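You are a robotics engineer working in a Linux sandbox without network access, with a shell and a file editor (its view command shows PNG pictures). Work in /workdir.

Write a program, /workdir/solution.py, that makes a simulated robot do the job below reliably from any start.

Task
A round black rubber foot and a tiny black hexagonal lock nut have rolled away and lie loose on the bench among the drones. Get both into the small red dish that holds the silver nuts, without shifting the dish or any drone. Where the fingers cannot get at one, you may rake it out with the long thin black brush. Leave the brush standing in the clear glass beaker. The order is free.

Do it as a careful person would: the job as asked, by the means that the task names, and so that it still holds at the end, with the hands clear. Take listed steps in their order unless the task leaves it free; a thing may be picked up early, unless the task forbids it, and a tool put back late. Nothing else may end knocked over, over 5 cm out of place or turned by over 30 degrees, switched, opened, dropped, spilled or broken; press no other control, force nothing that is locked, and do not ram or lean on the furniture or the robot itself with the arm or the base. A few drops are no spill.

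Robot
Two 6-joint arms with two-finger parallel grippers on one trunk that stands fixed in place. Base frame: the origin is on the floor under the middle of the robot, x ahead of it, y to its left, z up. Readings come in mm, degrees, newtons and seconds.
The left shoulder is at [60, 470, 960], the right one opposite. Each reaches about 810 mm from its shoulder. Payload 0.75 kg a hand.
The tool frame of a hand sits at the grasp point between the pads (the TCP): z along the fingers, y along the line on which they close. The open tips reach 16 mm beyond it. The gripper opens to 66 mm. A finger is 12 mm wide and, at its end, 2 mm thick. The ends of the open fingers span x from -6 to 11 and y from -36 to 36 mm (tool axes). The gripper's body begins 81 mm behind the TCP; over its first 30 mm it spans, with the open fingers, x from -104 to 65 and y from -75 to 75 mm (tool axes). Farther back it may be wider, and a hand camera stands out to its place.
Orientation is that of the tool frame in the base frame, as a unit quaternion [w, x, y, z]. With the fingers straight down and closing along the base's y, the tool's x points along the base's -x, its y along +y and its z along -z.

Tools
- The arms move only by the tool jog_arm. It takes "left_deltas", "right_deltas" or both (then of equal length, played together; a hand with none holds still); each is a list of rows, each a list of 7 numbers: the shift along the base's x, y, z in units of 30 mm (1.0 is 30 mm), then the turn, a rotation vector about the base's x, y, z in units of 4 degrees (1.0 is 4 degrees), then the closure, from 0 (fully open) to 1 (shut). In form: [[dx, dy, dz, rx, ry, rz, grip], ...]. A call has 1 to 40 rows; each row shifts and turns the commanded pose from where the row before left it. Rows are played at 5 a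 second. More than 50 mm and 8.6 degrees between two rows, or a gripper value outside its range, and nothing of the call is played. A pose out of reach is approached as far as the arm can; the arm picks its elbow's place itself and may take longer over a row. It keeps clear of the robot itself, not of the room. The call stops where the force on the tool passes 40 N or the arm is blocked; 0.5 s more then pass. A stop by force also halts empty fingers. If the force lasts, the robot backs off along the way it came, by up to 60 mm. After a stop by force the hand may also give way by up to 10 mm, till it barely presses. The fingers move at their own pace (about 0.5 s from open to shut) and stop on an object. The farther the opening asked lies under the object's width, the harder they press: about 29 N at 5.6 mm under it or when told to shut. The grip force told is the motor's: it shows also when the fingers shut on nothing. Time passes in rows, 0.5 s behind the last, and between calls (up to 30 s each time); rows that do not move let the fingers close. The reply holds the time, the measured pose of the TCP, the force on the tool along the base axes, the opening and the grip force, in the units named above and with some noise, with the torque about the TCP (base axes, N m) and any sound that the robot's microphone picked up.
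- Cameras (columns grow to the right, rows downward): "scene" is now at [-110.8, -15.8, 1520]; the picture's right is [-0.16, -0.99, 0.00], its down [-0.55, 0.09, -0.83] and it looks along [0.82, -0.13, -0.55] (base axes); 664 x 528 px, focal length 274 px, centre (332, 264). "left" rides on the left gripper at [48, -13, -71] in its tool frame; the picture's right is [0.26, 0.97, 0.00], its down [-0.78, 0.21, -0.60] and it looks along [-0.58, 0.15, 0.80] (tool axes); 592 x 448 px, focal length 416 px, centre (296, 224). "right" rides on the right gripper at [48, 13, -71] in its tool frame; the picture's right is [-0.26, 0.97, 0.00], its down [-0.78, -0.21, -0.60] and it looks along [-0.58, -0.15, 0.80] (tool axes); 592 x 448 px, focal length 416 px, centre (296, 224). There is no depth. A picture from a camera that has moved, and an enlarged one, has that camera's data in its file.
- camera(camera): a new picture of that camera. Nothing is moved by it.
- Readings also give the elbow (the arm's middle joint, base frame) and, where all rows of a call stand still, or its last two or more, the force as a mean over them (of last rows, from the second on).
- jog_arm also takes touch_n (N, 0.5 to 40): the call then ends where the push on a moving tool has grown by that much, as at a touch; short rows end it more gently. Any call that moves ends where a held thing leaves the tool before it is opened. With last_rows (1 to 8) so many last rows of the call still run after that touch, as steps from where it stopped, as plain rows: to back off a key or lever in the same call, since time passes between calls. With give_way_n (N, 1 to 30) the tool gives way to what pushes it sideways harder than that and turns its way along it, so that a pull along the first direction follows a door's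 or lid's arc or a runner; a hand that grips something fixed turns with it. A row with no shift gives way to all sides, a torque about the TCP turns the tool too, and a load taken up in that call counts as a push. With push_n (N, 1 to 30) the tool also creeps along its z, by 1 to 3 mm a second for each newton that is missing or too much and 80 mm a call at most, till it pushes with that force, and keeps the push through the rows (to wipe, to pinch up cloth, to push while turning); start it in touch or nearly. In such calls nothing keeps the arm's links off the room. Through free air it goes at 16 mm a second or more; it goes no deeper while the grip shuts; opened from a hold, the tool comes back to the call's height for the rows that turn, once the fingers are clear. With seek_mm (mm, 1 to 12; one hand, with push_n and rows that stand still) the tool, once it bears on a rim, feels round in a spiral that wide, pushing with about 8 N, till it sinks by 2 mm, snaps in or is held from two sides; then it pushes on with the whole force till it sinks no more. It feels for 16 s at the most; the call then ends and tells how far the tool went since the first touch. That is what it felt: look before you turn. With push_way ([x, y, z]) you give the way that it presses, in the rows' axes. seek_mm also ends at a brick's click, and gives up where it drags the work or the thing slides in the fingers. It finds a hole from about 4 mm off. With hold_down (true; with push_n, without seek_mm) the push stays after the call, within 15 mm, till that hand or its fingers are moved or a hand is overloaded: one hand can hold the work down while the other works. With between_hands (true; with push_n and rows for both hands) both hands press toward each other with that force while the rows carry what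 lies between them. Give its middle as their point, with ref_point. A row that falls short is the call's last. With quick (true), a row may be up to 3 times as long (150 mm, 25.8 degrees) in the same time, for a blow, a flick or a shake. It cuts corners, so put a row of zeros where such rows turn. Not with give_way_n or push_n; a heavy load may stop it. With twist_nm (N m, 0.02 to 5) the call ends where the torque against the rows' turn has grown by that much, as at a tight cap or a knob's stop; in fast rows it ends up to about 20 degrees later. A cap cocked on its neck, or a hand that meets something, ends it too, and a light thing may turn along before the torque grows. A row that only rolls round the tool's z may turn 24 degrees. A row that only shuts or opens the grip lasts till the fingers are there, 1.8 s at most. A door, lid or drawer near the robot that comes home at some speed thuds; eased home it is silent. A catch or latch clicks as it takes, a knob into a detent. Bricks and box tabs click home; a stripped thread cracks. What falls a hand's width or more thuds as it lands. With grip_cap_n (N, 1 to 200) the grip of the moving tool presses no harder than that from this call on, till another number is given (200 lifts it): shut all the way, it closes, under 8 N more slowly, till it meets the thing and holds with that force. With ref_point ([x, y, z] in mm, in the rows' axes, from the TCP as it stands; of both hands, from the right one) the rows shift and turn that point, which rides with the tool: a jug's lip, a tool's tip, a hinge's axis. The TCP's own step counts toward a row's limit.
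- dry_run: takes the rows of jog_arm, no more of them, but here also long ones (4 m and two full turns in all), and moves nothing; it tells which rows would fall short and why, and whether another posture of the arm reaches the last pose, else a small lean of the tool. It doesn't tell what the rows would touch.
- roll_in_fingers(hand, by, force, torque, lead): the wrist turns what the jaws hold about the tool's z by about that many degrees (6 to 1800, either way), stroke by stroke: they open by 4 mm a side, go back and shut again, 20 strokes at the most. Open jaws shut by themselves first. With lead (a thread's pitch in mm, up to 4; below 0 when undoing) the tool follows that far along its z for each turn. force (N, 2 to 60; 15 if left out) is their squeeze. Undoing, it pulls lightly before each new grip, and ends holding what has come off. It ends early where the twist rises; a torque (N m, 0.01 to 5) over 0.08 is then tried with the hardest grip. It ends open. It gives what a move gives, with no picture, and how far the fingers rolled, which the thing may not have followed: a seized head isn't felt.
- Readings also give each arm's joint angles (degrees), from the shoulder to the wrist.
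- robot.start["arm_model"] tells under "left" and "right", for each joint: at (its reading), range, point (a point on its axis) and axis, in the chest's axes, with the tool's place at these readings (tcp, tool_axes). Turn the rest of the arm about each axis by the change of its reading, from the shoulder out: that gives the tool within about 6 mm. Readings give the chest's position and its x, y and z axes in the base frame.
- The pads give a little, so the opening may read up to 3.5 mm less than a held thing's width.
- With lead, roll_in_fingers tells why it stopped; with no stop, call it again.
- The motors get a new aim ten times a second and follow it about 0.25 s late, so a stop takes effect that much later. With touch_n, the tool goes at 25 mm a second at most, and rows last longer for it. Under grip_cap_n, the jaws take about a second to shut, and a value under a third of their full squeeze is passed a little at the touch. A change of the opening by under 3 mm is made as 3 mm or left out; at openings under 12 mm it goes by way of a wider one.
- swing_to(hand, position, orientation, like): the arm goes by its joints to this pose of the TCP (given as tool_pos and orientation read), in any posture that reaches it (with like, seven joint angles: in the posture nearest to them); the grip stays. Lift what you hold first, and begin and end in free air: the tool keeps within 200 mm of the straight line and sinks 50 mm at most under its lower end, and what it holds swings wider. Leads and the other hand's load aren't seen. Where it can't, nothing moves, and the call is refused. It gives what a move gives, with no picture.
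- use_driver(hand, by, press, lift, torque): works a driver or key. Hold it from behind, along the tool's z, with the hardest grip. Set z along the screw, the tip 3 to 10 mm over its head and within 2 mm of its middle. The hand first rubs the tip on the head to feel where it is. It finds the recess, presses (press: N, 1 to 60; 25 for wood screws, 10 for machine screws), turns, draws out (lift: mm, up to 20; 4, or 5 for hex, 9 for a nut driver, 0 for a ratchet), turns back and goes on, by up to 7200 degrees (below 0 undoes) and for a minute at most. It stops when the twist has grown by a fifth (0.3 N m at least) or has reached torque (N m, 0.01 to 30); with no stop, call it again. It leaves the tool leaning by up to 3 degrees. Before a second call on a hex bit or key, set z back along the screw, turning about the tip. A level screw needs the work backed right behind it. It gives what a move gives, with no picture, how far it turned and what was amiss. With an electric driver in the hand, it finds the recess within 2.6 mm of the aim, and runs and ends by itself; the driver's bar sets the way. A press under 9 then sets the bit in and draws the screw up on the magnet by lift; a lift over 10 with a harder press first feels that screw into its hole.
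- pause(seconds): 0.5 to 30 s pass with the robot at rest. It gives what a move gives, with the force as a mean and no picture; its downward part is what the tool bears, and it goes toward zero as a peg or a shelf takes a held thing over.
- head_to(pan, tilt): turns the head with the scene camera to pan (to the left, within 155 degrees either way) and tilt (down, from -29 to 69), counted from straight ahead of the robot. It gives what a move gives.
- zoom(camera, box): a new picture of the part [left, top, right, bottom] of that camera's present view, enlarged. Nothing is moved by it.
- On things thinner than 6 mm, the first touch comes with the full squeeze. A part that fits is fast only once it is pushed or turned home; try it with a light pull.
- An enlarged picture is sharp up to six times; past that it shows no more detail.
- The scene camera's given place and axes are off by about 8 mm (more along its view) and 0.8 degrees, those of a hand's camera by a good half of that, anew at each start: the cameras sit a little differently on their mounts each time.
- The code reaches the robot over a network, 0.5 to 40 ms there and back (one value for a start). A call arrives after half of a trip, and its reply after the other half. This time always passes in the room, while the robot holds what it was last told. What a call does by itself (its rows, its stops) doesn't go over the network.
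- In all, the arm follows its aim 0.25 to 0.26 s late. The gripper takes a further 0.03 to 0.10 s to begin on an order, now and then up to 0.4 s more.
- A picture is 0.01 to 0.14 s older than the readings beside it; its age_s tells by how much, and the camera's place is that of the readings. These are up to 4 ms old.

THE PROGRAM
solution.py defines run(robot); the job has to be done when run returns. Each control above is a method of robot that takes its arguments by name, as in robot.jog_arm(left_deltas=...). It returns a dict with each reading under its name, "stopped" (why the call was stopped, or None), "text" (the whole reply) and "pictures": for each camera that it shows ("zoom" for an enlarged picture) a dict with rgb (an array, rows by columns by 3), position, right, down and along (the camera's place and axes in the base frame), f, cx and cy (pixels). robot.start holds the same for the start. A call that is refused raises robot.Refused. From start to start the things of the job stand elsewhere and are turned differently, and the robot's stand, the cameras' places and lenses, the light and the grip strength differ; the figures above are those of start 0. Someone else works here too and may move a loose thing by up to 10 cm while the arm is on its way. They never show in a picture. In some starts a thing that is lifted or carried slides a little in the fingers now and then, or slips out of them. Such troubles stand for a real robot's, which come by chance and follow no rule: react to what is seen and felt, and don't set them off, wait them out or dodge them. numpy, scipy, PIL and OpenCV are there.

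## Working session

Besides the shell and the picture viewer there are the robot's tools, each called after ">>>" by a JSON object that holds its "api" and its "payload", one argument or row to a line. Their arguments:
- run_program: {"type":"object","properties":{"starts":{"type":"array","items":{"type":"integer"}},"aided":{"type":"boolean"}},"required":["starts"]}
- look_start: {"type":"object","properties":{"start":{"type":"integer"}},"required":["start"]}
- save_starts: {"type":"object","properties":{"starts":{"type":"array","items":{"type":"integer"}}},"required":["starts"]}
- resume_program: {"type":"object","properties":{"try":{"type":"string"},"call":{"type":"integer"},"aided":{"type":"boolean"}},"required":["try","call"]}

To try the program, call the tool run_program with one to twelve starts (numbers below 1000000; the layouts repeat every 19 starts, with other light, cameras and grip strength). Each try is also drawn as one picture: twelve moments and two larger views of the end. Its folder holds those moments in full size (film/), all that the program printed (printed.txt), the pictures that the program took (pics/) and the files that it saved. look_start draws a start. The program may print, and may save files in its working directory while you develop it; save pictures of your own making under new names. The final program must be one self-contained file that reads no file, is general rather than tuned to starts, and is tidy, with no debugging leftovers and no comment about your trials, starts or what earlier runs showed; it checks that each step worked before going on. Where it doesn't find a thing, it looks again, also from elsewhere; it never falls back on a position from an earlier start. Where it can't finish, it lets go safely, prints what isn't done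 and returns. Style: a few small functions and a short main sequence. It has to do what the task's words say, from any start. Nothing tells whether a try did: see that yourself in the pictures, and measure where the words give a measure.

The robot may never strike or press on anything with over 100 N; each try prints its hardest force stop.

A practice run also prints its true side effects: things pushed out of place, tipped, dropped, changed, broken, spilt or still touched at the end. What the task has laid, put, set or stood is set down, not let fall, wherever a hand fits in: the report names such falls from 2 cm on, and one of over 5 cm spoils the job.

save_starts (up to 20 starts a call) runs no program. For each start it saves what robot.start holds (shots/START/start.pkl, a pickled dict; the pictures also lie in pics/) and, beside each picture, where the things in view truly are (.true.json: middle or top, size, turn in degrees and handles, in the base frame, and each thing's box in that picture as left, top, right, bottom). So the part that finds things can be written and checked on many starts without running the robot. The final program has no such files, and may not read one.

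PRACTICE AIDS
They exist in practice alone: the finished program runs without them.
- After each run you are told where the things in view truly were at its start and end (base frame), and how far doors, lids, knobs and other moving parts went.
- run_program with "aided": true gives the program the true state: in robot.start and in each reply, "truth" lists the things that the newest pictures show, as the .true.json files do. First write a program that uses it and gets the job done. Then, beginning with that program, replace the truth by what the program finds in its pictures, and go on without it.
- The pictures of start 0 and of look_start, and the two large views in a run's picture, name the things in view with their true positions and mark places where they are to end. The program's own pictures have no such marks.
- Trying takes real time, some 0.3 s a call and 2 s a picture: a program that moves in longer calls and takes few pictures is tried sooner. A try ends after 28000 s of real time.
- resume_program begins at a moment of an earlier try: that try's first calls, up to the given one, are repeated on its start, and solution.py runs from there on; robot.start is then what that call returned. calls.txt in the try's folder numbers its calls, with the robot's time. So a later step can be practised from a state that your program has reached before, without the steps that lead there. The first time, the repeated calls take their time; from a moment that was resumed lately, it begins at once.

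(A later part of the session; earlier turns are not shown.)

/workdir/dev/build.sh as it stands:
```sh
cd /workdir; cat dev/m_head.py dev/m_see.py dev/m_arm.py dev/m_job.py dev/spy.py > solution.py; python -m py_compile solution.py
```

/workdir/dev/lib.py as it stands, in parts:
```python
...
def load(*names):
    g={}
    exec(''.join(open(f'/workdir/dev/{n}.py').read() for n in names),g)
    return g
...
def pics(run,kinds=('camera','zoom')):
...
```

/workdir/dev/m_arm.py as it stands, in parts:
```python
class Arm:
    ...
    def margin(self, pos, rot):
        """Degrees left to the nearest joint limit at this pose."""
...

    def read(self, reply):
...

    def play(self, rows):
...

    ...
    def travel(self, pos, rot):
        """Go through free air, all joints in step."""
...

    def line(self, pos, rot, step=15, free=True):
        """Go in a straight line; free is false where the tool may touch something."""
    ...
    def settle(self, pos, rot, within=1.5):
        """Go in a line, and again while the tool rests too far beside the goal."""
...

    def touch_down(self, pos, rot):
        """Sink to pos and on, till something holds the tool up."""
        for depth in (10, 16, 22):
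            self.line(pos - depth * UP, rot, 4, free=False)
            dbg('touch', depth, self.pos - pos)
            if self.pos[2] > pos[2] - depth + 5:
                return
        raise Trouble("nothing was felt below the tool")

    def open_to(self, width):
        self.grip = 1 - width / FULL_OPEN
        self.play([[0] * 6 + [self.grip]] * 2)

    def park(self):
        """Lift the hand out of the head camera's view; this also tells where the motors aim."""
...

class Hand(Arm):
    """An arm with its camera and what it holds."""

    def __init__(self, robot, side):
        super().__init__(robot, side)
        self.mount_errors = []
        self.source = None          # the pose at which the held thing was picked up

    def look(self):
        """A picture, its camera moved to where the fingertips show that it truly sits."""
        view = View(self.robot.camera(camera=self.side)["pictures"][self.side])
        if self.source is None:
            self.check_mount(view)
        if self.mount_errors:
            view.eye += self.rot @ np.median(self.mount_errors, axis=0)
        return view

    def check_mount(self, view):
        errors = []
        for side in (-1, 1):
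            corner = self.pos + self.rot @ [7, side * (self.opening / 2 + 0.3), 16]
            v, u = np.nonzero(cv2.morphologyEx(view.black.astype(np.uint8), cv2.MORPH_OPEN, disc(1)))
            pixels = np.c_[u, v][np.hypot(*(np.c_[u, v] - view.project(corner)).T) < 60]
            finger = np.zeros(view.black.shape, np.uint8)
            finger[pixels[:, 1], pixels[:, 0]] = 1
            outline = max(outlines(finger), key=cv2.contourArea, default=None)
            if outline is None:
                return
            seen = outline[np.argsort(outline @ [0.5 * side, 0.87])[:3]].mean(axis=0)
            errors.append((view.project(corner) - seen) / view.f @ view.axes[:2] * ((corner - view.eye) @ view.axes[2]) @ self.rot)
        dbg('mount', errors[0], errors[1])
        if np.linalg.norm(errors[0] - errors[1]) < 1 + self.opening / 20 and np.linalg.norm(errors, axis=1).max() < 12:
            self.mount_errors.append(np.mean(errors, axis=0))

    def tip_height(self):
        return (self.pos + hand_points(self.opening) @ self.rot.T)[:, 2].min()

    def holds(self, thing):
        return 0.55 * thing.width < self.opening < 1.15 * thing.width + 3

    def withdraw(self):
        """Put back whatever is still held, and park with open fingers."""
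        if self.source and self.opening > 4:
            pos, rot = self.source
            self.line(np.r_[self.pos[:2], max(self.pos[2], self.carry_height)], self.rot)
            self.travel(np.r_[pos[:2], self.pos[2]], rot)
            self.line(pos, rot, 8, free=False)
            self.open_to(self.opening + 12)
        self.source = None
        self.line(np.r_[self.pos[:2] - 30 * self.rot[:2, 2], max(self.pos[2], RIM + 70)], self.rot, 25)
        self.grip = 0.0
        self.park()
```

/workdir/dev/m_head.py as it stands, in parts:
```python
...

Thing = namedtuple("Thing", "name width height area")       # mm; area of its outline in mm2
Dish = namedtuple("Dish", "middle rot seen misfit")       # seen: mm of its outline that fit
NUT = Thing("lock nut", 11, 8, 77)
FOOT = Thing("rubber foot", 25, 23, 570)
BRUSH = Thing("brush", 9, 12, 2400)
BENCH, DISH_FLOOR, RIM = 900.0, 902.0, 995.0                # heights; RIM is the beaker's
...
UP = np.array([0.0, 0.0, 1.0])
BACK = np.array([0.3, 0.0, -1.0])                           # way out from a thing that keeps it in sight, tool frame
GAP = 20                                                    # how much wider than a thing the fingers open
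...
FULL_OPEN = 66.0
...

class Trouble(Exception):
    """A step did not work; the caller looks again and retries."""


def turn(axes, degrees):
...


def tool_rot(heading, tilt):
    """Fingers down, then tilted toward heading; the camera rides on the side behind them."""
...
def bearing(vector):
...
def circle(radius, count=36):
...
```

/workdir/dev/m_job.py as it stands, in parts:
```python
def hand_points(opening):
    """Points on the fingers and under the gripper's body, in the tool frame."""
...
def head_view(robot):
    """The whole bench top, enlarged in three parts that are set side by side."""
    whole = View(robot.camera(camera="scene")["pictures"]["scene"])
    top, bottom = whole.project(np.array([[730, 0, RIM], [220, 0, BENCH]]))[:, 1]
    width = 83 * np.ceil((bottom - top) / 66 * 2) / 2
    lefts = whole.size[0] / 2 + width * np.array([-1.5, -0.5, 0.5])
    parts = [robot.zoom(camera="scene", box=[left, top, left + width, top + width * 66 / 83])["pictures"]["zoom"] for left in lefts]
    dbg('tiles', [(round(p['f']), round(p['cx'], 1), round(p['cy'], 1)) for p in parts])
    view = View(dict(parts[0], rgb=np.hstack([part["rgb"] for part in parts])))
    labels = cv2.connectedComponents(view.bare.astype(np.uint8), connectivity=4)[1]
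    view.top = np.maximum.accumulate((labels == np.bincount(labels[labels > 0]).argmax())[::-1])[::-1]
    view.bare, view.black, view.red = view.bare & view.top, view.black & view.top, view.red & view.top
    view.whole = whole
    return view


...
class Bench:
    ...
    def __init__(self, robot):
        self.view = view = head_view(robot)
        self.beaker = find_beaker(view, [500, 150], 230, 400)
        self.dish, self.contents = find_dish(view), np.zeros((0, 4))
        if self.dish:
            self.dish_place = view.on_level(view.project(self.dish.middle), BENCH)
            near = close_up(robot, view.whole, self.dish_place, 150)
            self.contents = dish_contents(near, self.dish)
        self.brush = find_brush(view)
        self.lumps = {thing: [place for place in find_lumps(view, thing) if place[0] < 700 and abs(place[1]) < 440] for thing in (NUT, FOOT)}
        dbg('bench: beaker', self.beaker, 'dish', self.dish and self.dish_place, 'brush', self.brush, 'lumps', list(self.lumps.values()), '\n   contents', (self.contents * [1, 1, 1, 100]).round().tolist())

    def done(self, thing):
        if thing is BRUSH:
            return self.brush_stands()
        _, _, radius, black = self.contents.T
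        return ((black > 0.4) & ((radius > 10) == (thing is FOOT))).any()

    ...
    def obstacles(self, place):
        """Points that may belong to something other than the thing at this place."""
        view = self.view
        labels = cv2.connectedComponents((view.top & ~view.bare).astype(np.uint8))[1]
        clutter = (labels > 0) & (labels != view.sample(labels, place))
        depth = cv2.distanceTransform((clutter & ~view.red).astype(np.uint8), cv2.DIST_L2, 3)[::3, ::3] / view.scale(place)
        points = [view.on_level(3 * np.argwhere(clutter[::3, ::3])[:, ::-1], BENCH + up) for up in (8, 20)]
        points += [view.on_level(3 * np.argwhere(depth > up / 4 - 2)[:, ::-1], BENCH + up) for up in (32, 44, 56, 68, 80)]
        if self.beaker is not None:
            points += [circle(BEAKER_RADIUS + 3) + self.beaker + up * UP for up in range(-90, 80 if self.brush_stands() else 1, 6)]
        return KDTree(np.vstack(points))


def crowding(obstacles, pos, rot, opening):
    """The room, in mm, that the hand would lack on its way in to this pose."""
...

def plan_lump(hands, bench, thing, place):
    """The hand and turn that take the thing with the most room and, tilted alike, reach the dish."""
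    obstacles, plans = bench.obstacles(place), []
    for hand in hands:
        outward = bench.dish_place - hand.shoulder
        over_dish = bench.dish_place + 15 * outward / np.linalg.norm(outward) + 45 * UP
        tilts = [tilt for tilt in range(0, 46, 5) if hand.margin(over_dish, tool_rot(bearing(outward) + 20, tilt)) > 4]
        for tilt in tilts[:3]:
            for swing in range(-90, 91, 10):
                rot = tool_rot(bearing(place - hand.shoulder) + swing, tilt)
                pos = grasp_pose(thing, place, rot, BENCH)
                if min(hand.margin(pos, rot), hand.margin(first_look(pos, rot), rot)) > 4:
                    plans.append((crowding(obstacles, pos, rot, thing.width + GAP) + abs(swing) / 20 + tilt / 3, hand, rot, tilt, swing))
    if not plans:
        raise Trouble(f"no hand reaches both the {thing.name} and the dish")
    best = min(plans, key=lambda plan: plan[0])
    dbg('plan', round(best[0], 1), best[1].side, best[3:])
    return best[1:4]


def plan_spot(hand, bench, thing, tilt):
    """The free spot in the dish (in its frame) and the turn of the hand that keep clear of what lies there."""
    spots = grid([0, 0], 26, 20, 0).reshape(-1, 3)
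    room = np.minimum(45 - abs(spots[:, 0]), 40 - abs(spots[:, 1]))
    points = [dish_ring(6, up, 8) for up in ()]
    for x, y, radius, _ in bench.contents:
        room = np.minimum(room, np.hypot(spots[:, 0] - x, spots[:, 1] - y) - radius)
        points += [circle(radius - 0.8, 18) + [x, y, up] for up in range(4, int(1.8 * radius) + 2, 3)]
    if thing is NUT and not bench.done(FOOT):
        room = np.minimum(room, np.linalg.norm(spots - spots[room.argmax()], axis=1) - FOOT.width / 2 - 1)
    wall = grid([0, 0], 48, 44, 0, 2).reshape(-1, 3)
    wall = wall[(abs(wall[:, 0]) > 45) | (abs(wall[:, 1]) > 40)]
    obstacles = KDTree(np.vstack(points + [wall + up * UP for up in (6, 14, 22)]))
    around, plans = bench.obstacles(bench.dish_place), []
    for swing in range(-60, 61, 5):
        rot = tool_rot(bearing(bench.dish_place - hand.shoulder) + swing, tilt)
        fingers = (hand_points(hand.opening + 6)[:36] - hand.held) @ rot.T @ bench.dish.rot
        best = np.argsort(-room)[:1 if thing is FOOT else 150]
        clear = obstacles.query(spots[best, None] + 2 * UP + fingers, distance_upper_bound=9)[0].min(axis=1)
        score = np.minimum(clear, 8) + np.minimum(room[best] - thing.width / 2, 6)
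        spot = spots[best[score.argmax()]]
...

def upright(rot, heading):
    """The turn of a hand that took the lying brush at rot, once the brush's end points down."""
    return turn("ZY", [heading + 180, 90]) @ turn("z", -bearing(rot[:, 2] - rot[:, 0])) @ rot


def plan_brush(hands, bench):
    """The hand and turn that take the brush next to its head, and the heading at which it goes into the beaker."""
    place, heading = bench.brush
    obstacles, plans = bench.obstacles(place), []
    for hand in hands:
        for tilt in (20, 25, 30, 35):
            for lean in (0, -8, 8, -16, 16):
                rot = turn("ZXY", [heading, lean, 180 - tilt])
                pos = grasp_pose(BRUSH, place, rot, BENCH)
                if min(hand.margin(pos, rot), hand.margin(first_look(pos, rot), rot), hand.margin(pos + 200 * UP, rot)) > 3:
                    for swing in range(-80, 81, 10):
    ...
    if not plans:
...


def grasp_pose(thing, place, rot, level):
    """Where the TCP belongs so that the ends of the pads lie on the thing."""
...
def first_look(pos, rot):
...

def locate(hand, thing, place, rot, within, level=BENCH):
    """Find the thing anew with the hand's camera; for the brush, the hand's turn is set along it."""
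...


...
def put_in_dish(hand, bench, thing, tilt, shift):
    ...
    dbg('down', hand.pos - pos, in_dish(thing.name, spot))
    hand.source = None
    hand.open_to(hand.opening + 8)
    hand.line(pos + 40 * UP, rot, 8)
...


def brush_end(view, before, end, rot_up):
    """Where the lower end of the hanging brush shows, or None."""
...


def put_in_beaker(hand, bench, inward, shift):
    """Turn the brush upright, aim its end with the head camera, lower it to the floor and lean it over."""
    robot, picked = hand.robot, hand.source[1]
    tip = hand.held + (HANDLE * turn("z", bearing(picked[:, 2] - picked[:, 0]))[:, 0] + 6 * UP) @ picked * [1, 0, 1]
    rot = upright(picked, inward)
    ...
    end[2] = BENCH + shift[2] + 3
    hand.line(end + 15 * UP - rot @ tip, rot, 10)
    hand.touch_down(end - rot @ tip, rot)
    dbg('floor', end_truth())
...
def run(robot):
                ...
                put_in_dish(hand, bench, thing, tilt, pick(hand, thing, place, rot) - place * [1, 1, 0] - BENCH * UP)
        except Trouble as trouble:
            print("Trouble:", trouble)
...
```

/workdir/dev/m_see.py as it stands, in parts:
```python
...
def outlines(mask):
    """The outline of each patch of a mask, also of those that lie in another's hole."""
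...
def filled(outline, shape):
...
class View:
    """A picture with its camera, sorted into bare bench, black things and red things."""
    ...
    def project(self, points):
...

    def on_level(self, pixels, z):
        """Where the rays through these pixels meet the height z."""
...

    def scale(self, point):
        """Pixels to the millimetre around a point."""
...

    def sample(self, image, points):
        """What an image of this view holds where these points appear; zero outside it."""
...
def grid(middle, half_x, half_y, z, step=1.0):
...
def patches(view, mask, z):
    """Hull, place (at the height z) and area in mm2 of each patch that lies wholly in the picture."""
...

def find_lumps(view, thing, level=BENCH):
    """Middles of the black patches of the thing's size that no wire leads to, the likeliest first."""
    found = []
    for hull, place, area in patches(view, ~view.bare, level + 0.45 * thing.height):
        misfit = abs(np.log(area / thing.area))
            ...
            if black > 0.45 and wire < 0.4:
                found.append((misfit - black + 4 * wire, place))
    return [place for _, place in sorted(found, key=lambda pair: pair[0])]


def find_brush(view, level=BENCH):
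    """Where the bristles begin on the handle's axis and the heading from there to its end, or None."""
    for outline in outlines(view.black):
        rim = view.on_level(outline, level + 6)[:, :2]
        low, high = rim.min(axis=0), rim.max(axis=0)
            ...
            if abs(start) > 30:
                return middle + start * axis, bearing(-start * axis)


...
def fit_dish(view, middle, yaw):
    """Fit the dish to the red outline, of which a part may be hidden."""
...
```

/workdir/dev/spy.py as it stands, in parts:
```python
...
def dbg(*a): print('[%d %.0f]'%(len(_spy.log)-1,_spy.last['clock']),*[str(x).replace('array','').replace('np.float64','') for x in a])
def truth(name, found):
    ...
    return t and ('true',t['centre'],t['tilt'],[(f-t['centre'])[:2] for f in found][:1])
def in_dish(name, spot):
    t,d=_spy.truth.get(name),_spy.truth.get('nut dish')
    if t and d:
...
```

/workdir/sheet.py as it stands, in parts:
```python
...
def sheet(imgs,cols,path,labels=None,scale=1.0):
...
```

View /tmp/a.png

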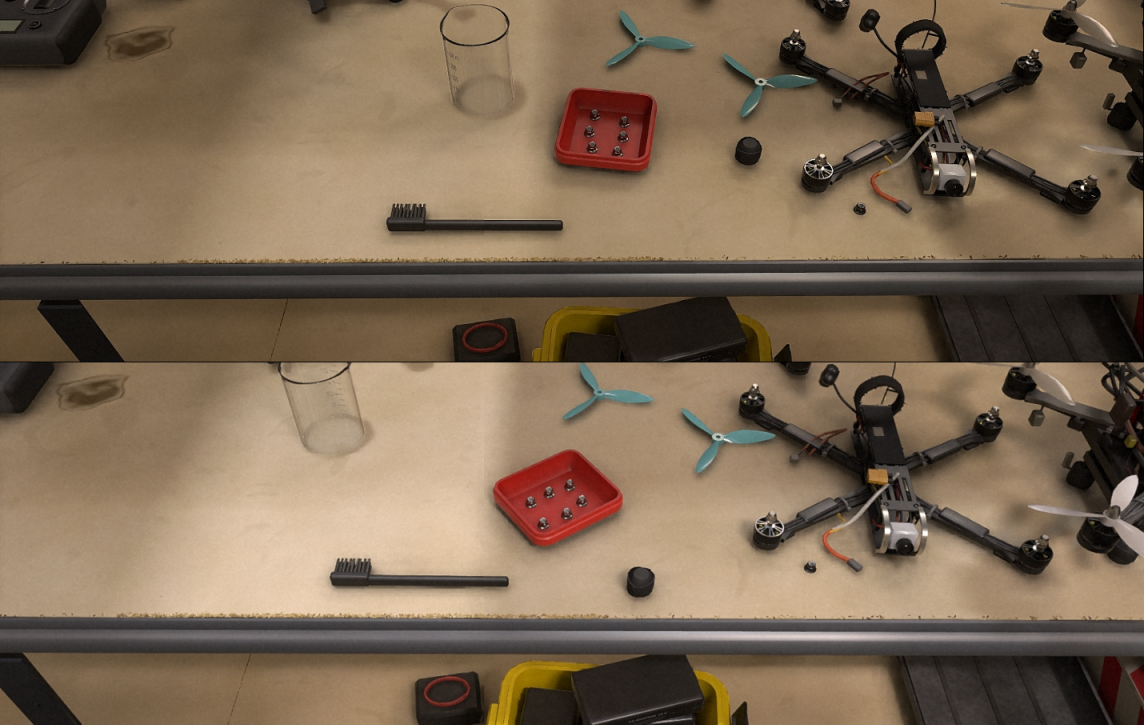

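```bash
cd /workdir/dev; python - <<'E'
import re
def sub(f,a,b):
    s=open(f).read(); assert s.count(a)==1,(f,a,s.count(a)); open(f,'w').write(s.replace(a,b))
def between(f,a,b,new):
    s=open(f).read(); i=s.index(a); j=s.index(b,i+1) if b else len(s); open(f,'w').write(s[:i]+new+s[j:])
sub('m_head.py','NUT = Thing(','Sight = namedtuple("Sight", "place heading outline")\nNUT = Thing(')
between('m_see.py','    def on_level(','    def scale(','''    def rays(self, pixels):
        rays = (pixels - self.middle) / self.f @ self.axes[:2] + self.axes[2]
        return rays / np.linalg.norm(rays, axis=-1, keepdims=True)

    def on_level(self, pixels, z):
        """Where the rays through these pixels meet the height z."""
        rays = self.rays(pixels)
        return self.eye + rays * (z - self.eye[2]) / np.minimum(rays[..., 2:], -0.01)

''')
sub('m_see.py','''def find_lumps(view, thing, level=BENCH):
    """Middles of the black patches''','''def edge_pairs(view, sight):
    """Points just inside and just outside a lump's outline, counted from its middle."""
    outline = outlines(filled(sight.outline, view.black.shape))[0]
    along = np.roll(outline, -3, axis=0) - np.roll(outline, 3, axis=0)
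    out = along[:, ::-1] * [-1, 1] / np.linalg.norm(along, axis=1, keepdims=True) * view.scale(sight.place)
    offset = sight.place - view.eye
    return view.rays(np.array([outline - out, outline + out])) * np.linalg.norm(offset) - offset


def match_edges(view, pairs, places):
    """The place of a grid at which the pairs best straddle a dark thing's edge, and the share that do."""
    inner, outer = view.sample(np.log(view.rgb[..., 1]), places[:, :, None, None] + pairs).transpose(2, 0, 1, 3)
    score = cv2.GaussianBlur(np.clip(2 * (outer - inner), -1, 1).mean(axis=2), (0, 0), 1.2)
    return places.reshape(-1, 3)[score.argmax()], score.max()


def find_lumps(view, thing):
    """The black patches''')
sub('m_see.py','patches(view, ~view.bare, level + 0.45','patches(view, ~view.bare, BENCH + 0.45')
sub('m_see.py','found.append((misfit - black + 4 * wire, place))\n    return [place for _, place in','found.append((misfit - black + 4 * wire, Sight(place, None, hull)))\n    return [sight for _, sight in')
sub('m_see.py','def find_brush(view, level=BENCH):\n    """Where the bristles begin on the handle\'s axis and the heading from there to its end, or None."""','def find_brushes(view):\n    """Long black patches with a head: where it begins on the handle\'s axis, and the heading from there to the end."""')
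s=open('m_see.py').read().replace('level + 6','BENCH + 6').replace('return middle + start * axis, bearing(-start * axis)','''yield Sight(middle + start * axis, bearing(-start * axis), outline)


def find(view, thing):
    """All that looks like the thing on the part of the bench that the arms serve."""
    sights = find_brushes(view) if thing is BRUSH else find_lumps(view, thing)
    return [sight for sight in sights if 200 < sight.place[0] < 700 and abs(sight.place[1]) < 440]''');open('m_see.py','w').write(s)

between('m_arm.py','    def touch_down(','    def open_to(','''    def nudge(self, up):
        self.aim = self.aim[0] + up * UP, self.aim[1]
        self.play([[0, 0, up / 30, 0, 0, 0, self.grip], [0] * 6 + [self.grip]])

    def touch_down(self):
        """Sink in short steps till something holds the tool up, then ease off."""
        start = self.pos[2]
        lags = []
        for depth in range(3, 37, 3):
            self.nudge(-3)
            lag = self.pos[2] - (start - depth)
            lags.append(lag)
            if lag > 3.5:
                dbg('touch', np.array(lags), _spy.last[self.side + '_wrist_force'])
                return self.nudge(float(lag))
        raise Trouble("nothing was felt below the tool")

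''')
between('m_arm.py','class Hand(Arm)',None,'''class Hand(Arm):
    """An arm with its camera and what it holds."""

    def __init__(self, robot, side):
        super().__init__(robot, side)
        self.mount_error = np.zeros(3)
        self.load = None

    def look(self):
        """A picture, its camera moved to where the fingertips show that it truly sits."""
        view = View(self.robot.camera(camera=self.side)["pictures"][self.side])
        if self.load is None:
            shifts = grid([0, 0], 9, 9, 0, 0.3) @ (self.rot @ turn("y", -27)).T
            pairs = (FINGER_EDGE + [0, self.opening / 2, 0])
            found, scores = zip(*(match_edges(view, pairs * [1, side, 1] @ self.rot.T, self.pos + shifts) for side in (-1, 1)))
            if min(scores) > 0.62:
                self.mount_error = (self.pos - np.mean(found, axis=0)) @ self.rot
            dbg('mount', self.mount_error, np.array(scores) * 100)
        view.eye += self.rot @ self.mount_error
        return view

    def tip_height(self):
        return (self.pos + hand_points(self.opening) @ self.rot.T)[:, 2].min()

    def holds(self, thing):
        return 0.55 * thing.width < self.opening < 1.15 * thing.width + 3

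    def check_hold(self):
        if not self.holds(self.load.thing):
            raise Trouble(f"the {self.load.thing.name} slipped")

    def let_go(self, wider):
        self.load = None
        self.open_to(min(self.opening + wider, FULL_OPEN))

    def withdraw(self):
        """Put back whatever is still held, and park with open fingers."""
        if self.load and self.holds(self.load.thing):
            thing, pos, rot, _ = self.load
            self.line(np.r_[self.pos[:2], max(self.pos[2], pos[2] + thing.lift)], self.rot)
            self.travel(pos + thing.lift * UP, rot)
            self.line(pos + 10 * UP, rot)
            self.touch_down()
        if self.grip == 1:
            self.let_go(12)
        self.line(np.r_[self.pos[:2] - 30 * self.rot[:2, 2], max(self.pos[2], RIM + 70)], self.rot, 25)
        self.grip = 0.0
        self.park()
''')
sub('m_head.py','"name width height area")       # mm; area of its outline in mm2','"name width height area lift")  # mm; area of its outline; lift to carry it')
sub('m_head.py','NUT = Thing("lock nut", 11, 8, 77)\nFOOT = Thing("rubber foot", 25, 23, 570)\nBRUSH = Thing("brush", 9, 12, 2400)','Load = namedtuple("Load", "thing pos rot base")           # the pose of the pick; the thing\'s base in the tool frame\nNUT = Thing("lock nut", 11, 8, 77, 62)\nFOOT = Thing("rubber foot", 25, 23, 570, 55)\nBRUSH = Thing("brush", 9, 12, 2400, 205)')
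sub('m_head.py','\n\nclass Trouble','''FINGER_EDGE = np.array([np.vstack([np.linspace(start, end, 14) + way * np.array(out) for start, end, out in (
    ([7, 4.9, 16], [14, 8.9, -6], [0.4, 0.4, 0.6]), ([7, 0, 16], [-1.8, 0, 16], [0, -0.8, 0.3]),
    ([-1.8, 0, 16], [-8.4, 1.8, -6], [0, -0.9, 0]))]) for way in (-1, 1)])   # inside and outside a fingertip's outline


class Trouble''')

f='m_job.py'
between(f,'        self.brush = find_brush(view)','    def done(','''        self.sights = {thing: find(view, thing) for thing in (NUT, FOOT, BRUSH)}
        dbg('bench: beaker', self.beaker, 'dish', self.dish and self.dish_place, 'sights', [[s.place[:2] for s in v] for v in self.sights.values()], (self.contents * [1, 1, 1, 100]).round().astype(int).tolist())

''')
sub(f,"    dbg('tiles', [(round(p['f']), round(p['cx'], 1), round(p['cy'], 1)) for p in parts])\n","")
between(f,'        depth = cv2.distanceTransform((clutter','        if self.beaker is not None:\n            points','''        points = []
        for up in range(8, 90, 8):
            if up <= 16:
                places = grid(place, 180, 180, BENCH, 3).reshape(-1, 3)
            places = places[view.sample(clutter & ~view.red if up > 24 else clutter, places + up * UP)]
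            points.append(places + up * UP)
''')
between(f,'def plan_lump(','def upright(','''def plan_lump(hands, bench, thing, place):
    """The hand and turn that take the thing with the most room and, tilted about alike, reach the dish."""
    obstacles, plans = bench.obstacles(place), []
    for hand in hands:
        outward = bearing(bench.dish_place - hand.shoulder)
        needed = next((tilt for tilt in range(0, 46, 5) if hand.margin(bench.dish_place + 30 * UP, tool_rot(outward, tilt)) > 0), None)
        for tilt in range(0, 46, 5) if needed is not None else []:
            for swing in range(-90, 91, 10) if tilt >= needed - (10 if thing is NUT else 0) else []:
                rot = tool_rot(bearing(place - hand.shoulder) + swing, tilt)
                pos = grasp_pose(thing, place, rot, BENCH)
                if min(hand.margin(pos, rot), hand.margin(first_look(pos, rot), rot)) > 4:
                    plans.append((crowding(obstacles, pos, rot, thing.width + GAP) + abs(swing) / 20 + tilt / 3, hand, rot, tilt, swing, needed))
    if not plans:
        raise Trouble(f"no hand reaches both the {thing.name} and the dish")
    best = min(plans, key=lambda plan: plan[0])
    dbg('plan', round(best[0], 1), best[1].side, best[3:])
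    return best[1:3]


def plan_spot(hand, bench):
    """The free spot in the dish (in its frame) and the turn of the hand that keep clear of what lies there."""
    thing, _, picked, base = hand.load
    spots = grid([0, 0], 26, 20, 0).reshape(-1, 3)
    room = np.minimum(45 - abs(spots[:, 0]), 40 - abs(spots[:, 1]))
    wall = grid([0, 0], 48, 44, 0, 2).reshape(-1, 3)
    points = [wall[(abs(wall[:, 0]) > 45) | (abs(wall[:, 1]) > 40)] + up * UP for up in (6, 14, 22)]
    for x, y, radius, _ in bench.contents:
        room = np.minimum(room, np.hypot(spots[:, 0] - x, spots[:, 1] - y) - radius)
        points += [circle(radius - 0.8, 18) + [x, y, up] for up in range(4, int(1.8 * radius) + 2, 3)]
    if thing is NUT and not bench.done(FOOT):
        room = np.minimum(room, np.linalg.norm(spots - spots[room.argmax()], axis=1) - FOOT.width / 2 - 1)
    best = np.argsort(-room)[:1 if thing is FOOT else 150]
    inside, around, plans = KDTree(np.vstack(points)), bench.obstacles(bench.dish_place), []
    for more in (0, 5, 10, 15, 20):
        for swing in range(-60, 61, 5):
            rot = tool_rot(bearing(bench.dish_place - hand.shoulder) + swing, np.degrees(np.arccos(-picked[2, 2])) + more)
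            fingers = (hand_points(hand.opening + 6)[:36] - base) @ rot.T @ bench.dish.rot
            clear = inside.query(spots[best, None] + 2 * UP + fingers, distance_upper_bound=9)[0].min(axis=1)
            score = np.minimum(clear, 8) + np.minimum(room[best] - thing.width / 2, 6)
            spot = spots[best[score.argmax()]]
            pos = bench.dish_place + bench.dish.rot @ spot - rot @ base
            if hand.margin(pos + 30 * UP, rot) > 0:
                cost = crowding(around, pos, rot, hand.opening) / 2 + abs(swing) / 30 + more * thing.width / 60 - score.max()
                plans.append((cost, spot, rot, more, swing, clear[score.argmax()], room[best[score.argmax()]]))
    if not plans:
        raise Trouble("the dish is out of reach")
    best = min(plans, key=lambda plan: plan[0])
    dbg('spot', best[1], 'cost,more,swing,clear,room', np.array([best[0], *best[3:]]))
    return best[1:3]


''')
sub(f,'def plan_brush(hands, bench):','def plan_brush(hands, bench, sight):')
sub(f,'    place, heading = bench.brush\n','    place, heading, _ = sight\n')
between(f,'def locate(','def brush_end(','''def locate(hand, thing, place, rot, within):
    """Find the thing anew with the hand's camera; for the brush, the hand's turn is set along it."""
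    view = hand.look()
    sights = find(view, thing)
    dbg('locate', thing.name, [(s.place - place)[:2] for s in sights], truth(thing.name, [s.place for s in sights]))
    for sight in sights:
        if np.linalg.norm((sight.place - place)[:2]) < within:
            if thing is BRUSH:
                return sight.place, turn("z", sight.heading - bearing(rot[:, 2] - rot[:, 0])) @ rot, None
            return sight.place, rot, edge_pairs(view, sight)
    raise Trouble(f"the {thing.name} is not where it was seen")


def pick(hand, thing, place, rot):
    """Close in on the thing by sight, feel for the bench, grip and lift. Gives where the thing stood."""
    pos = first_look(grasp_pose(thing, place, rot, BENCH), rot)
    hand.travel(np.r_[pos[:2], max(pos[2], RIM + 100)], rot)
    hand.line(pos, rot, 25)
    place, rot, _ = locate(hand, thing, place, rot, 50)
    hand.grip = 1 - (thing.width + GAP) / FULL_OPEN
    hand.line(grasp_pose(thing, place, rot, BENCH) + 45 * rot @ BACK, rot)
    place, rot, edges = locate(hand, thing, place, rot, 20)
    level = BENCH
    for _ in range(3):
        pos = grasp_pose(thing, place, rot, level)
        pos[2] = hand.pos[2] - hand.tip_height() + level
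        hand.settle(pos + 14 * UP, rot, 2.5)
        hand.line(pos + 7 * UP, rot, 4, free=False)
        hand.touch_down()
        level = hand.tip_height()
        if abs(level - BENCH) > 16:
            raise Trouble("the fingers met something other than the bench")
        if thing is BRUSH:
            break
        old = place
        place, score = match_edges(hand.look(), edges, grid(place, 14, 14, level + 0.45 * thing.height, 0.5))
        off = (grasp_pose(thing, place, rot, level) - hand.pos) * [1, 1, 0]
        dbg('level', round(level, 1), 'track', place - old, round(100 * score), 'off', off @ rot)
        if score < 0.3:
            raise Trouble(f"the {thing.name} is not between the fingers")
        if np.linalg.norm(off) < 3.5:
            break
        hand.line(hand.pos + 10 * UP, rot, 5, free=False)
    if thing is FOOT:
        hand.line(hand.pos + 8 * UP, rot, 4)
    hand.open_to(0)
    dbg('gripped', hand.opening, round(level, 1), _spy.last[hand.side + '_wrist_force'])
    if not hand.holds(thing):
        raise Trouble(f"the fingers missed the {thing.name}")
    stood = np.r_[place[:2], level]
    hand.load = Load(thing, hand.pos, hand.rot, (stood - hand.pos) @ hand.rot * [1, 0, 1])
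    hand.line(hand.pos + thing.lift * UP, rot)
    dbg('lifted', hand.opening, 'base', hand.load.base)
    hand.check_hold()
    return stood


def put_in_dish(hand, bench, shift):
    """Carry the held thing to a free spot, aim by the dish's outline and set it down."""
    spot, rot = plan_spot(hand, bench)
    thing, base = hand.load.thing, hand.load.base
    middle, yaw = bench.dish_place + shift, bearing(bench.dish.rot[:, 0])
    pos = middle + turn("z", yaw) @ spot + 2 * UP - rot @ base
    for back, within in (([50, 0, -85], 40), ([30, 0, -50], 10)):
        hand.line(pos + rot @ back, rot, 20)
        hand.check_hold()
        dish = fit_dish(hand.look(), middle, yaw)
        twist = dish.rot @ turn("z", -yaw)
        dbg('dish', dish.middle - middle, 'twist', Rotation.from_matrix(twist).as_rotvec(degrees=True), 'seen', round(dish.seen), round(dish.misfit, 1), truth('nut dish', [dish.middle]))
        if dish.seen < 80 or np.linalg.norm(dish.middle - middle) > within:
            raise Trouble("the dish is not where it was seen")
        held = hand.pos + hand.rot @ base
        middle = held + (dish.middle - held) @ twist
        pos = middle + turn("z", yaw) @ spot + 2 * UP - rot @ base
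    hand.line(pos + 30 * UP, rot, 12)
    hand.settle(pos + 15 * UP, rot, 1.2)
    dbg('above', hand.pos - pos, hand.opening, in_dish(thing.name, spot, hand))
    hand.check_hold()
    hand.line(pos + 7 * UP, rot, 3, free=False)
    hand.touch_down()
    dbg('down', hand.pos - pos, in_dish(thing.name, spot, hand))
    hand.let_go(8)
    hand.line(hand.pos + 40 * UP, rot, 8)
    dbg('left', in_dish(thing.name, spot, hand))


''')
sub(f,'''    robot, picked = hand.robot, hand.source[1]
    tip = hand.held +''','''    robot, picked = hand.robot, hand.load.rot
    tip = hand.load.base +''')
sub(f,'''    hand.line(end + 15 * UP - rot @ tip, rot, 10)
    hand.touch_down(end - rot @ tip, rot)''','''    hand.line(end + 15 * UP - rot @ tip, rot, 10)
    hand.touch_down()''')
sub(f,'''    hand.source = None
    hand.open_to(30)''','''    hand.let_go(22)''')
between(f,'            if thing is BRUSH:\n                if bench.brush is None','        except Trouble','''            if not bench.sights[thing] or (bench.beaker if thing is BRUSH else bench.dish) is None:
                raise Trouble(f"the {thing.name} or its place is not in sight")
            sight = bench.sights[thing][0]
            seen = np.r_[sight.place[:2], BENCH]
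            if thing is BRUSH:
                hand, rot, inward = plan_brush(hands, bench, sight)
                put_in_beaker(hand, bench, inward, pick(hand, thing, sight.place, rot) - seen)
            else:
                hand, rot = plan_lump(hands, bench, thing, sight.place)
                put_in_dish(hand, bench, pick(hand, thing, sight.place, rot) - seen)
''')
sub('spy.py','def in_dish(name, spot):\n','def in_dish(name, spot, hand):\n')
E
cat build.sh; cd ..; sh dev/build.sh; cat > /tmp/t2.py <<'E'
import sys;sys.path.insert(0,'/workdir/dev')
from lib import *
globals().update(load('m_head','m_see'))
np.set_printoptions(suppress=True,precision=2,linewidth=200)
P,L=pics('010');ims=[]
for a,b,th in ((15,18,NUT),(32,35,NUT),(48,51,FOOT),(64,67,FOOT)):
    va,vb=View(P[a]),View(P[b]);s=min(find(va,th),key=lambda s:abs(s.place[0]-450));e=edge_pairs(va,s)
    p,sc=match_edges(vb,e,grid(s.place,14,14,s.place[2],0.5));print(p-s.place,sc, e.shape)
    print('absent',match_edges(vb,e,grid(s.place+[0,0,0]+25*vb.axes[1]*[-1,-1,0],8,8,s.place[2],0.5))[1])
    im=P[b]['rgb'].copy()
    for k,c in enumerate([(255,0,0),(0,255,0)]):
        for q in vb.project(e[k]+p)[::3]: cv2.circle(im,tuple(np.rint(q).astype(int)),1,c,-1)
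    ims.append(im[40:300,150:450])
sheet(ims,4,'/tmp/a.png',None,1.3)
E
python /tmp/t2.py; python - <<'E'
import sys;sys.path.insert(0,'/workdir/dev')
from lib import *
P,L=pics('010')
print([ (i,L[i][0],[t['name'] for t in L[i][2].get('truth') or []]) for i in range(13,20)])
E
```

```text
cd /workdir; cat dev/m_head.py dev/m_see.py dev/m_arm.py dev/m_job.py dev/spy.py > solution.py; python -m py_compile solution.py
[1. 1. 0.] 0.9076543 (2, 82, 3)
absent 0.79059976
[2.5 1.  0. ] 0.77774626 (2, 87, 3)
absent 0.59058213
[-0.5 -0.5  0. ] 0.7251044 (2, 270, 3)
absent 0.6702231
[-0.5  0.5  0. ] 0.7253379 (2, 278, 3)
absent 0.67269063
[(13, 'camera', ['rubber foot', 'nut dish', 'lock nut', 'flux brush', 'lab beaker', 'propeller nut', 'long-range drone motor', 'spare nut', 'spare nut', 'long-range drone', 'spare nut', 'spare nut', 'propeller', 'screw-on propeller', 'spare nut', 'cargo drone motor']), (14, 'jog_arm', ['rubber foot', 'nut dish', 'lock nut', 'flux brush', 'lab beaker', 'propeller nut', 'long-range drone motor', 'long-range drone', 'propeller', 'spare nut', 'long-range drone motor', 'spare nut', 'spare nut', 'cargo drone motor', 'screw-on propeller', 'spare nut']), (15, 'camera', ['rubber foot', 'nut dish', 'lock nut', 'flux brush', 'lab beaker', 'long-range drone motor', 'long-range drone', 'propeller', 'spare nut', 'long-range drone motor', 'spare nut', 'spare nut', 'cargo drone motor', 'screw-on propeller', 'spare nut', 'long-range drone motor']), (16, 'jog_arm', ['rubber foot', 'nut dish', 'lock nut', 'flux brush', 'lab beaker', 'long-range drone motor', 'long-range drone', 'propeller', 'long-range drone motor', 'cargo drone motor', 'screw-on propeller', 'long-range drone motor', 'spare nut', 'spare nut', 'spare nut', 'spare nut']), (17, 'jog_arm', ['rubber foot',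 'nut dish', 'lock nut', 'flux brush', 'lab beaker', 'long-range drone motor', 'long-range drone', 'propeller', 'long-range drone motor', 'long-range drone motor', 'cargo drone motor', 'spare nut', 'screw-on propeller', 'spare nut', 'spare nut', 'spare nut']), (18, 'camera', ['rubber foot', 'nut dish', 'lock nut', 'flux brush', 'lab beaker', 'long-range drone motor', 'long-range drone', 'propeller', 'long-range drone motor', 'propeller nut', 'long-range drone motor', 'cargo drone motor', 'spare nut', 'screw-on propeller', 'spare nut', 'spare nut']), (19, 'jog_arm', ['rubber foot', 'nut dish', 'lock nut', 'flux brush', 'lab beaker', 'long-range drone motor', 'long-range drone', 'propeller', 'long-range drone motor', 'propeller nut', 'cargo drone motor', 'long-range drone motor', 'screw-on propeller', 'spare nut', 'spare nut', 'spare nut'])]
```

View /tmp/a.png

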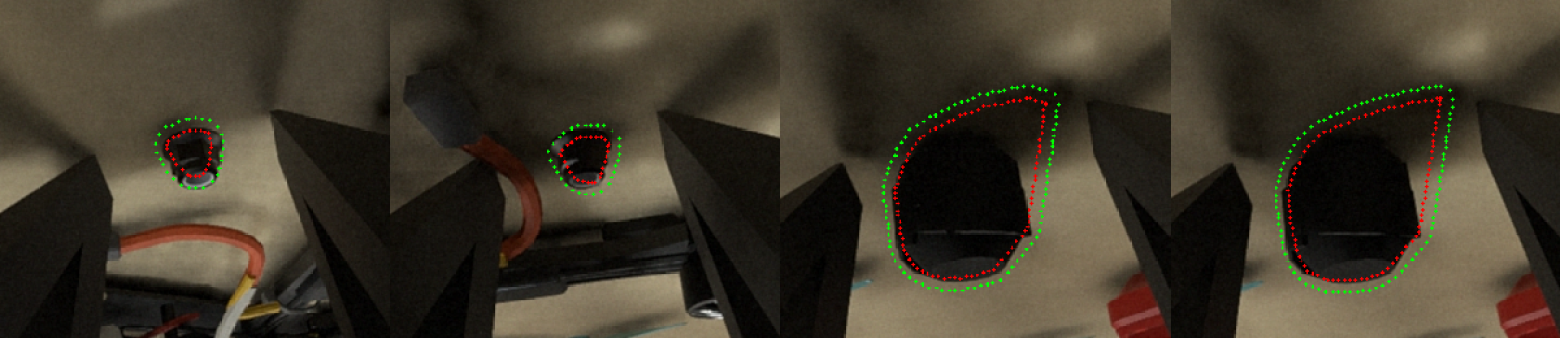

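```bash
cd /workdir; cat > /tmp/t3.py <<'E'
import sys;sys.path.insert(0,'/workdir/dev')
from lib import *
globals().update(load('m_head','m_see'))
np.set_printoptions(suppress=True,precision=2,linewidth=200)
RINGS={FOOT:((9.5,0),(11.5,4),(12.5,17),(8.5,23)),NUT:((5.5,0),(5.5,1.5),(4.5,6.5),(3.6,8))}
def pairs_of(view,thing,base):
    shell=np.vstack([circle(r)+base+z*UP for r,z in RINGS[thing]])
    hull=cv2.convexHull(view.project(shell).astype(np.float32))[:,0]
    hull=np.vstack([hull,hull[:1]]);run=np.r_[0,np.cumsum(np.linalg.norm(np.diff(hull,axis=0),axis=1))]
    t=np.linspace(0,run[-1],60,endpoint=False)
    outline=np.c_[np.interp(t,run,hull[:,0]),np.interp(t,run,hull[:,1])]
    along=np.roll(outline,-1,axis=0)-np.roll(outline,1,axis=0)
    mid=base+thing.height/2*UP
    out=along[:,::-1]*[1,-1]/np.linalg.norm(along,axis=1,keepdims=True)*view.scale(mid)
    return view.eye+view.rays(np.array([outline-out,outline+out]))*np.linalg.norm(mid-view.eye)-base
P,L=pics('010');ims=[]
for a,b,th in ((13,13,NUT),(15,15,NUT),(15,18,NUT),(32,32,NUT),(32,35,NUT),(46,46,FOOT),(48,48,FOOT),(48,51,FOOT),(64,64,FOOT),(64,67,FOOT)):
    va,vb=View(P[a]),View(P[b]);s=min(find(va,th),key=lambda s:abs(s.place[0]-450));base=s.place*[1,1,0]+BENCH*UP
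    e=pairs_of(vb,th,base)
    p,sc=match_edges(vb,e,grid(base,14,14,BENCH,0.5));print(p,p-base,sc)
    c=vb.project(p+th.height/2*UP);h=vb.scale(p)*th.width*0.9;k=300/(2*h)
    M=np.array([[k,0,150-k*c[0]],[0,k,150-k*c[1]]])
    im=cv2.warpAffine((255*(P[b]['rgb']/255.)**0.55).astype('uint8'),M,(300,300),flags=cv2.INTER_CUBIC)
    for q in vb.project(e.mean(0)+p): cv2.circle(im,tuple(np.rint(M@np.r_[q,1]).astype(int)),1,(0,255,0),-1)
    ims.append(im)
sheet(ims,5,'/tmp/a.png',None,1)
E
python /tmp/t3.py
```

```text
[ 403.82 -265.8   900.  ] [ 0.5 -0.5  0. ] 0.8302169
[ 406.88 -265.93  900.  ] [ 0.5 -0.5  0. ] 0.8083718
[ 408.88 -265.93  900.  ] [ 2.5 -0.5  0. ] 0.7633408
[ 417.07 -281.28  900.  ] [2. 1. 0.] 0.50855446
[ 418.07 -282.28  900.  ] [3. 0. 0.] 0.61466104
[ 473.09 -172.12  900.  ] [-0.5 -0.5  0. ] 0.84589034
[ 474.51 -173.6   900.  ] [ 3. -1.  0.] 0.7801966
[ 479.51 -171.1   900.  ] [8.  1.5 0. ] 0.62827605
[ 474.61 -173.85  900.  ] [ 3.5 -1.   0. ] 0.77665985
[ 479.11 -170.85  900.  ] [8. 2. 0.] 0.62517345
```

View /tmp/a.png

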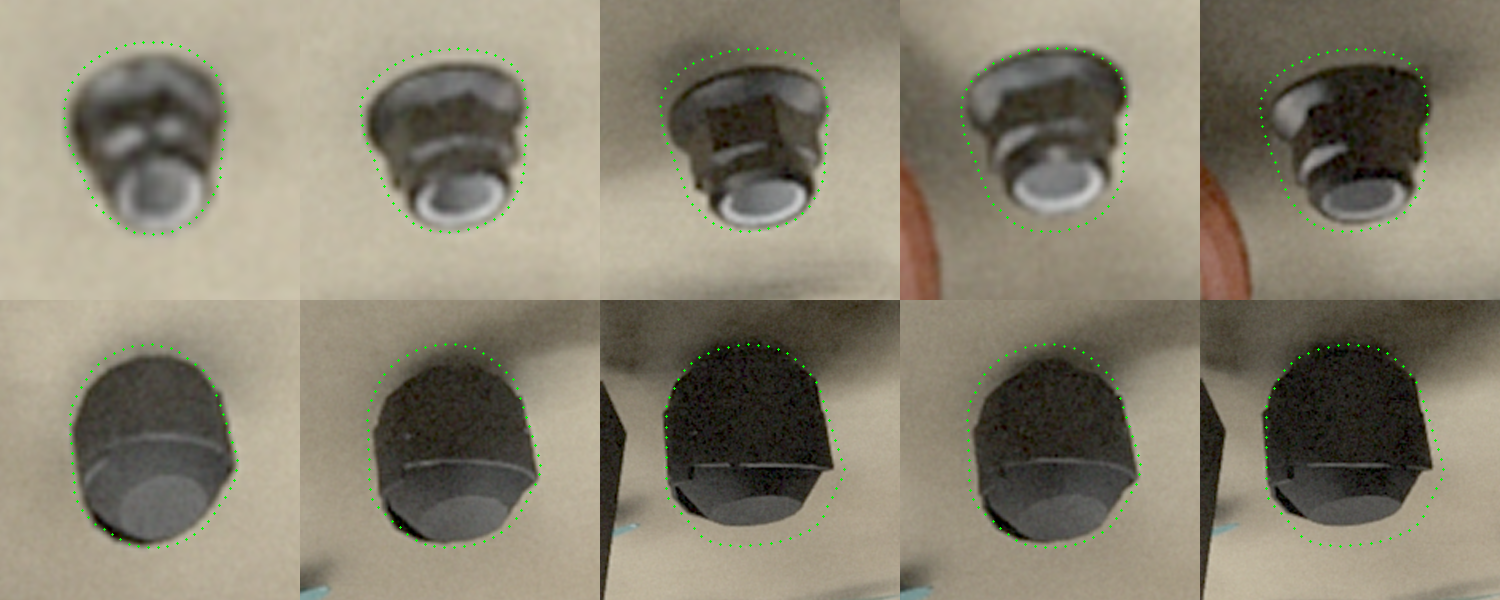

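```bash
cd /workdir; cat > /tmp/t4.py <<'E'
exec(open('/tmp/t3.py').read().split("P,L=pics")[0])
P,L=pics('010')
data={NUT:[(13,13),(15,15),(15,18),(32,32),(32,35),(30,30)],FOOT:[(46,46),(48,48),(48,51),(62,62)]}
V={k:View(P[k]) for d in data.values() for ab in d for k in ab}
B={}
for th,d in data.items():
    for a,b in d:
        s=min(find(V[a],th),key=lambda s:abs(s.place[0]-450));B[b]=s.place*[1,1,0]+BENCH*UP
def total(th,tight=0.45):
    t=0
    for a,b in data[th]:
        e=pairs_of(V[b],th,B[b]);m=e.mean(0);e=m+(e-m)*tight
        p,sc=match_edges(V[b],e,grid(B[b],5,5,BENCH,0.33));t+=sc;B[b]=p
    return t/len(data[th])
RINGS[FOOT]=((7.5,0),(12,6),(12.3,16.5),(7,23));RINGS[NUT]=((5,0),(5,1.2),(4.2,5),(3.1,7.8))
for th in (NUT,FOOT):
    best=total(th)
    for step in ((0.3,0.15) if th is NUT else (1,0.5)):
      for it in range(2):
        for i in range(4):
            for j in range(2):
                if (i,j)==(0,1):continue
                for d in (step,-step):
                    old=RINGS[th];r=np.array(old,float);r[i,j]+=d;RINGS[th]=tuple(map(tuple,r));t=total(th)
                    if t>best: best=t;break
                    RINGS[th]=old
    print(th.name,np.array(RINGS[th]).tolist(),best)
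exec('P,L=pics'+open('/tmp/t3.py').read().split("P,L=pics")[1])
E
python /tmp/t4.py
```

```text
lock nut [[4.699999999999999, 0.0], [5.45, 0.7499999999999999], [3.9, 5.3], [2.2000000000000006, 7.05]] 0.7835202
rubber foot [[9.0, 0.0], [11.5, 4.0], [11.8, 17.5], [5.5, 21.5]] 0.81645715
[ 404.32 -266.3   900.  ] [ 1. -1.  0.] 0.9556977
[ 407.38 -266.43  900.  ] [ 1. -1.  0.] 0.97683424
[ 408.88 -265.93  900.  ] [ 2.5 -0.5  0. ] 0.9183485
[ 415.57 -281.78  900.  ] [0.5 0.5 0. ] 0.8110103
[ 417.57 -279.78  900.  ] [2.5 2.5 0. ] 0.74144673
[ 474.09 -171.62  900.  ] [0.5 0.  0. ] 0.94007707
[ 477.01 -172.1   900.  ] [5.5 0.5 0. ] 0.92463195
[ 479.01 -171.6   900.  ] [7.5 1.  0. ] 0.90643907
[ 477.11 -172.35  900.  ] [6.  0.5 0. ] 0.9226975
[ 478.11 -171.85  900.  ] [7. 1. 0.] 0.9063655
```

View /tmp/a.png

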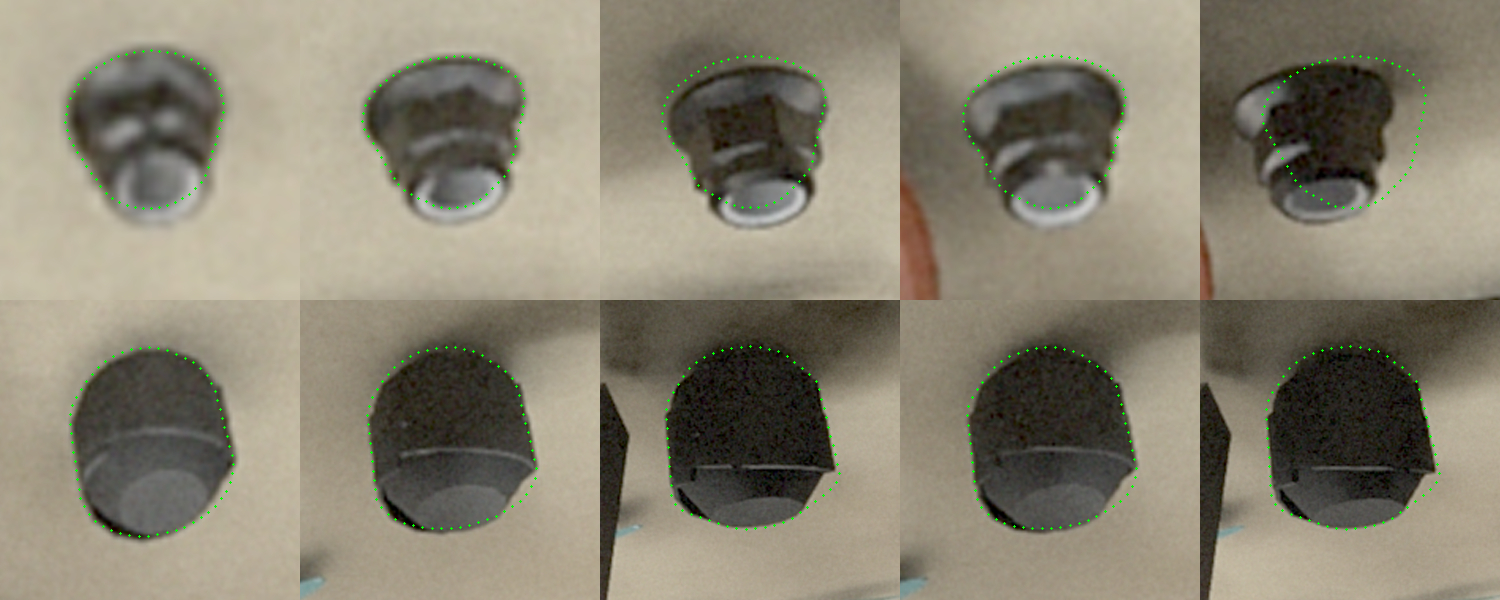

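```bash
cd /workdir; cat > /tmp/t4.py <<'E'
src=open('/tmp/t3.py').read().replace("keepdims=True)*view.scale(mid)","keepdims=True)*view.scale(mid)*thing.width/25")
exec(src.split("P,L=pics")[0])
RINGS[FOOT]=((9,0),(11.6,4),(11.8,17.3),(5.8,21.8));RINGS[NUT]=((5,0),(5,0.9),(4,5.2),(2.9,7.6))
exec('P,L=pics'+src.split("P,L=pics")[1])
# absent: nut template in the foot's touch pictures and the brush's, and vice versa
for b,th,base in ((18,FOOT,[409,-266,900]),(35,FOOT,[418,-281,900]),(51,NUT,[479,-171,900]),(15,FOOT,[409,-266,900]),(48,NUT,[479,-171,900]),(18,NUT,[385,-250,900]),(35,NUT,[400,-300,900])):
    v=View(P[b]);base=np.array(base,float);print(b,th.name,match_edges(v,pairs_of(v,th,base),grid(base,14,14,BENCH,0.5)))
E
python /tmp/t4.py
```

```text
[ 404.32 -266.3   900.  ] [ 1. -1.  0.] 0.65932417
[ 407.38 -266.43  900.  ] [ 1. -1.  0.] 0.67879826
[ 409.38 -266.43  900.  ] [ 3. -1.  0.] 0.5886408
[ 416.07 -281.78  900.  ] [1.  0.5 0. ] 0.4301127
[ 418.57 -281.78  900.  ] [3.5 0.5 0. ] 0.5386824
[ 474.59 -171.12  900.  ] [1.  0.5 0. ] 0.93667
[ 477.01 -172.1   900.  ] [5.5 0.5 0. ] 0.9250526
[ 479.01 -171.6   900.  ] [7.5 1.  0. ] 0.9053134
[ 477.11 -172.35  900.  ] [6.  0.5 0. ] 0.9287942
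[ 478.11 -171.85  900.  ] [7. 1. 0.] 0.9046565
18 rubber foot (array([ 395. , -263.5,  900. ]), np.float32(0.26850033))
35 rubber foot (array([ 423.5, -289. ,  900. ]), np.float32(0.32941878))
51 lock nut (array([ 488., -158.,  900.]), np.float32(0.412595))
15 rubber foot (array([ 398. , -268.5,  900. ]), np.float32(0.21822372))
48 lock nut (array([ 480.5, -177. ,  900. ]), np.float32(0.35630643))
18 lock nut (array([ 399. , -237.5,  900. ]), np.float32(0.105424635))
35 lock nut (array([ 409.5, -307. ,  900. ]), np.float32(0.28763944))
```

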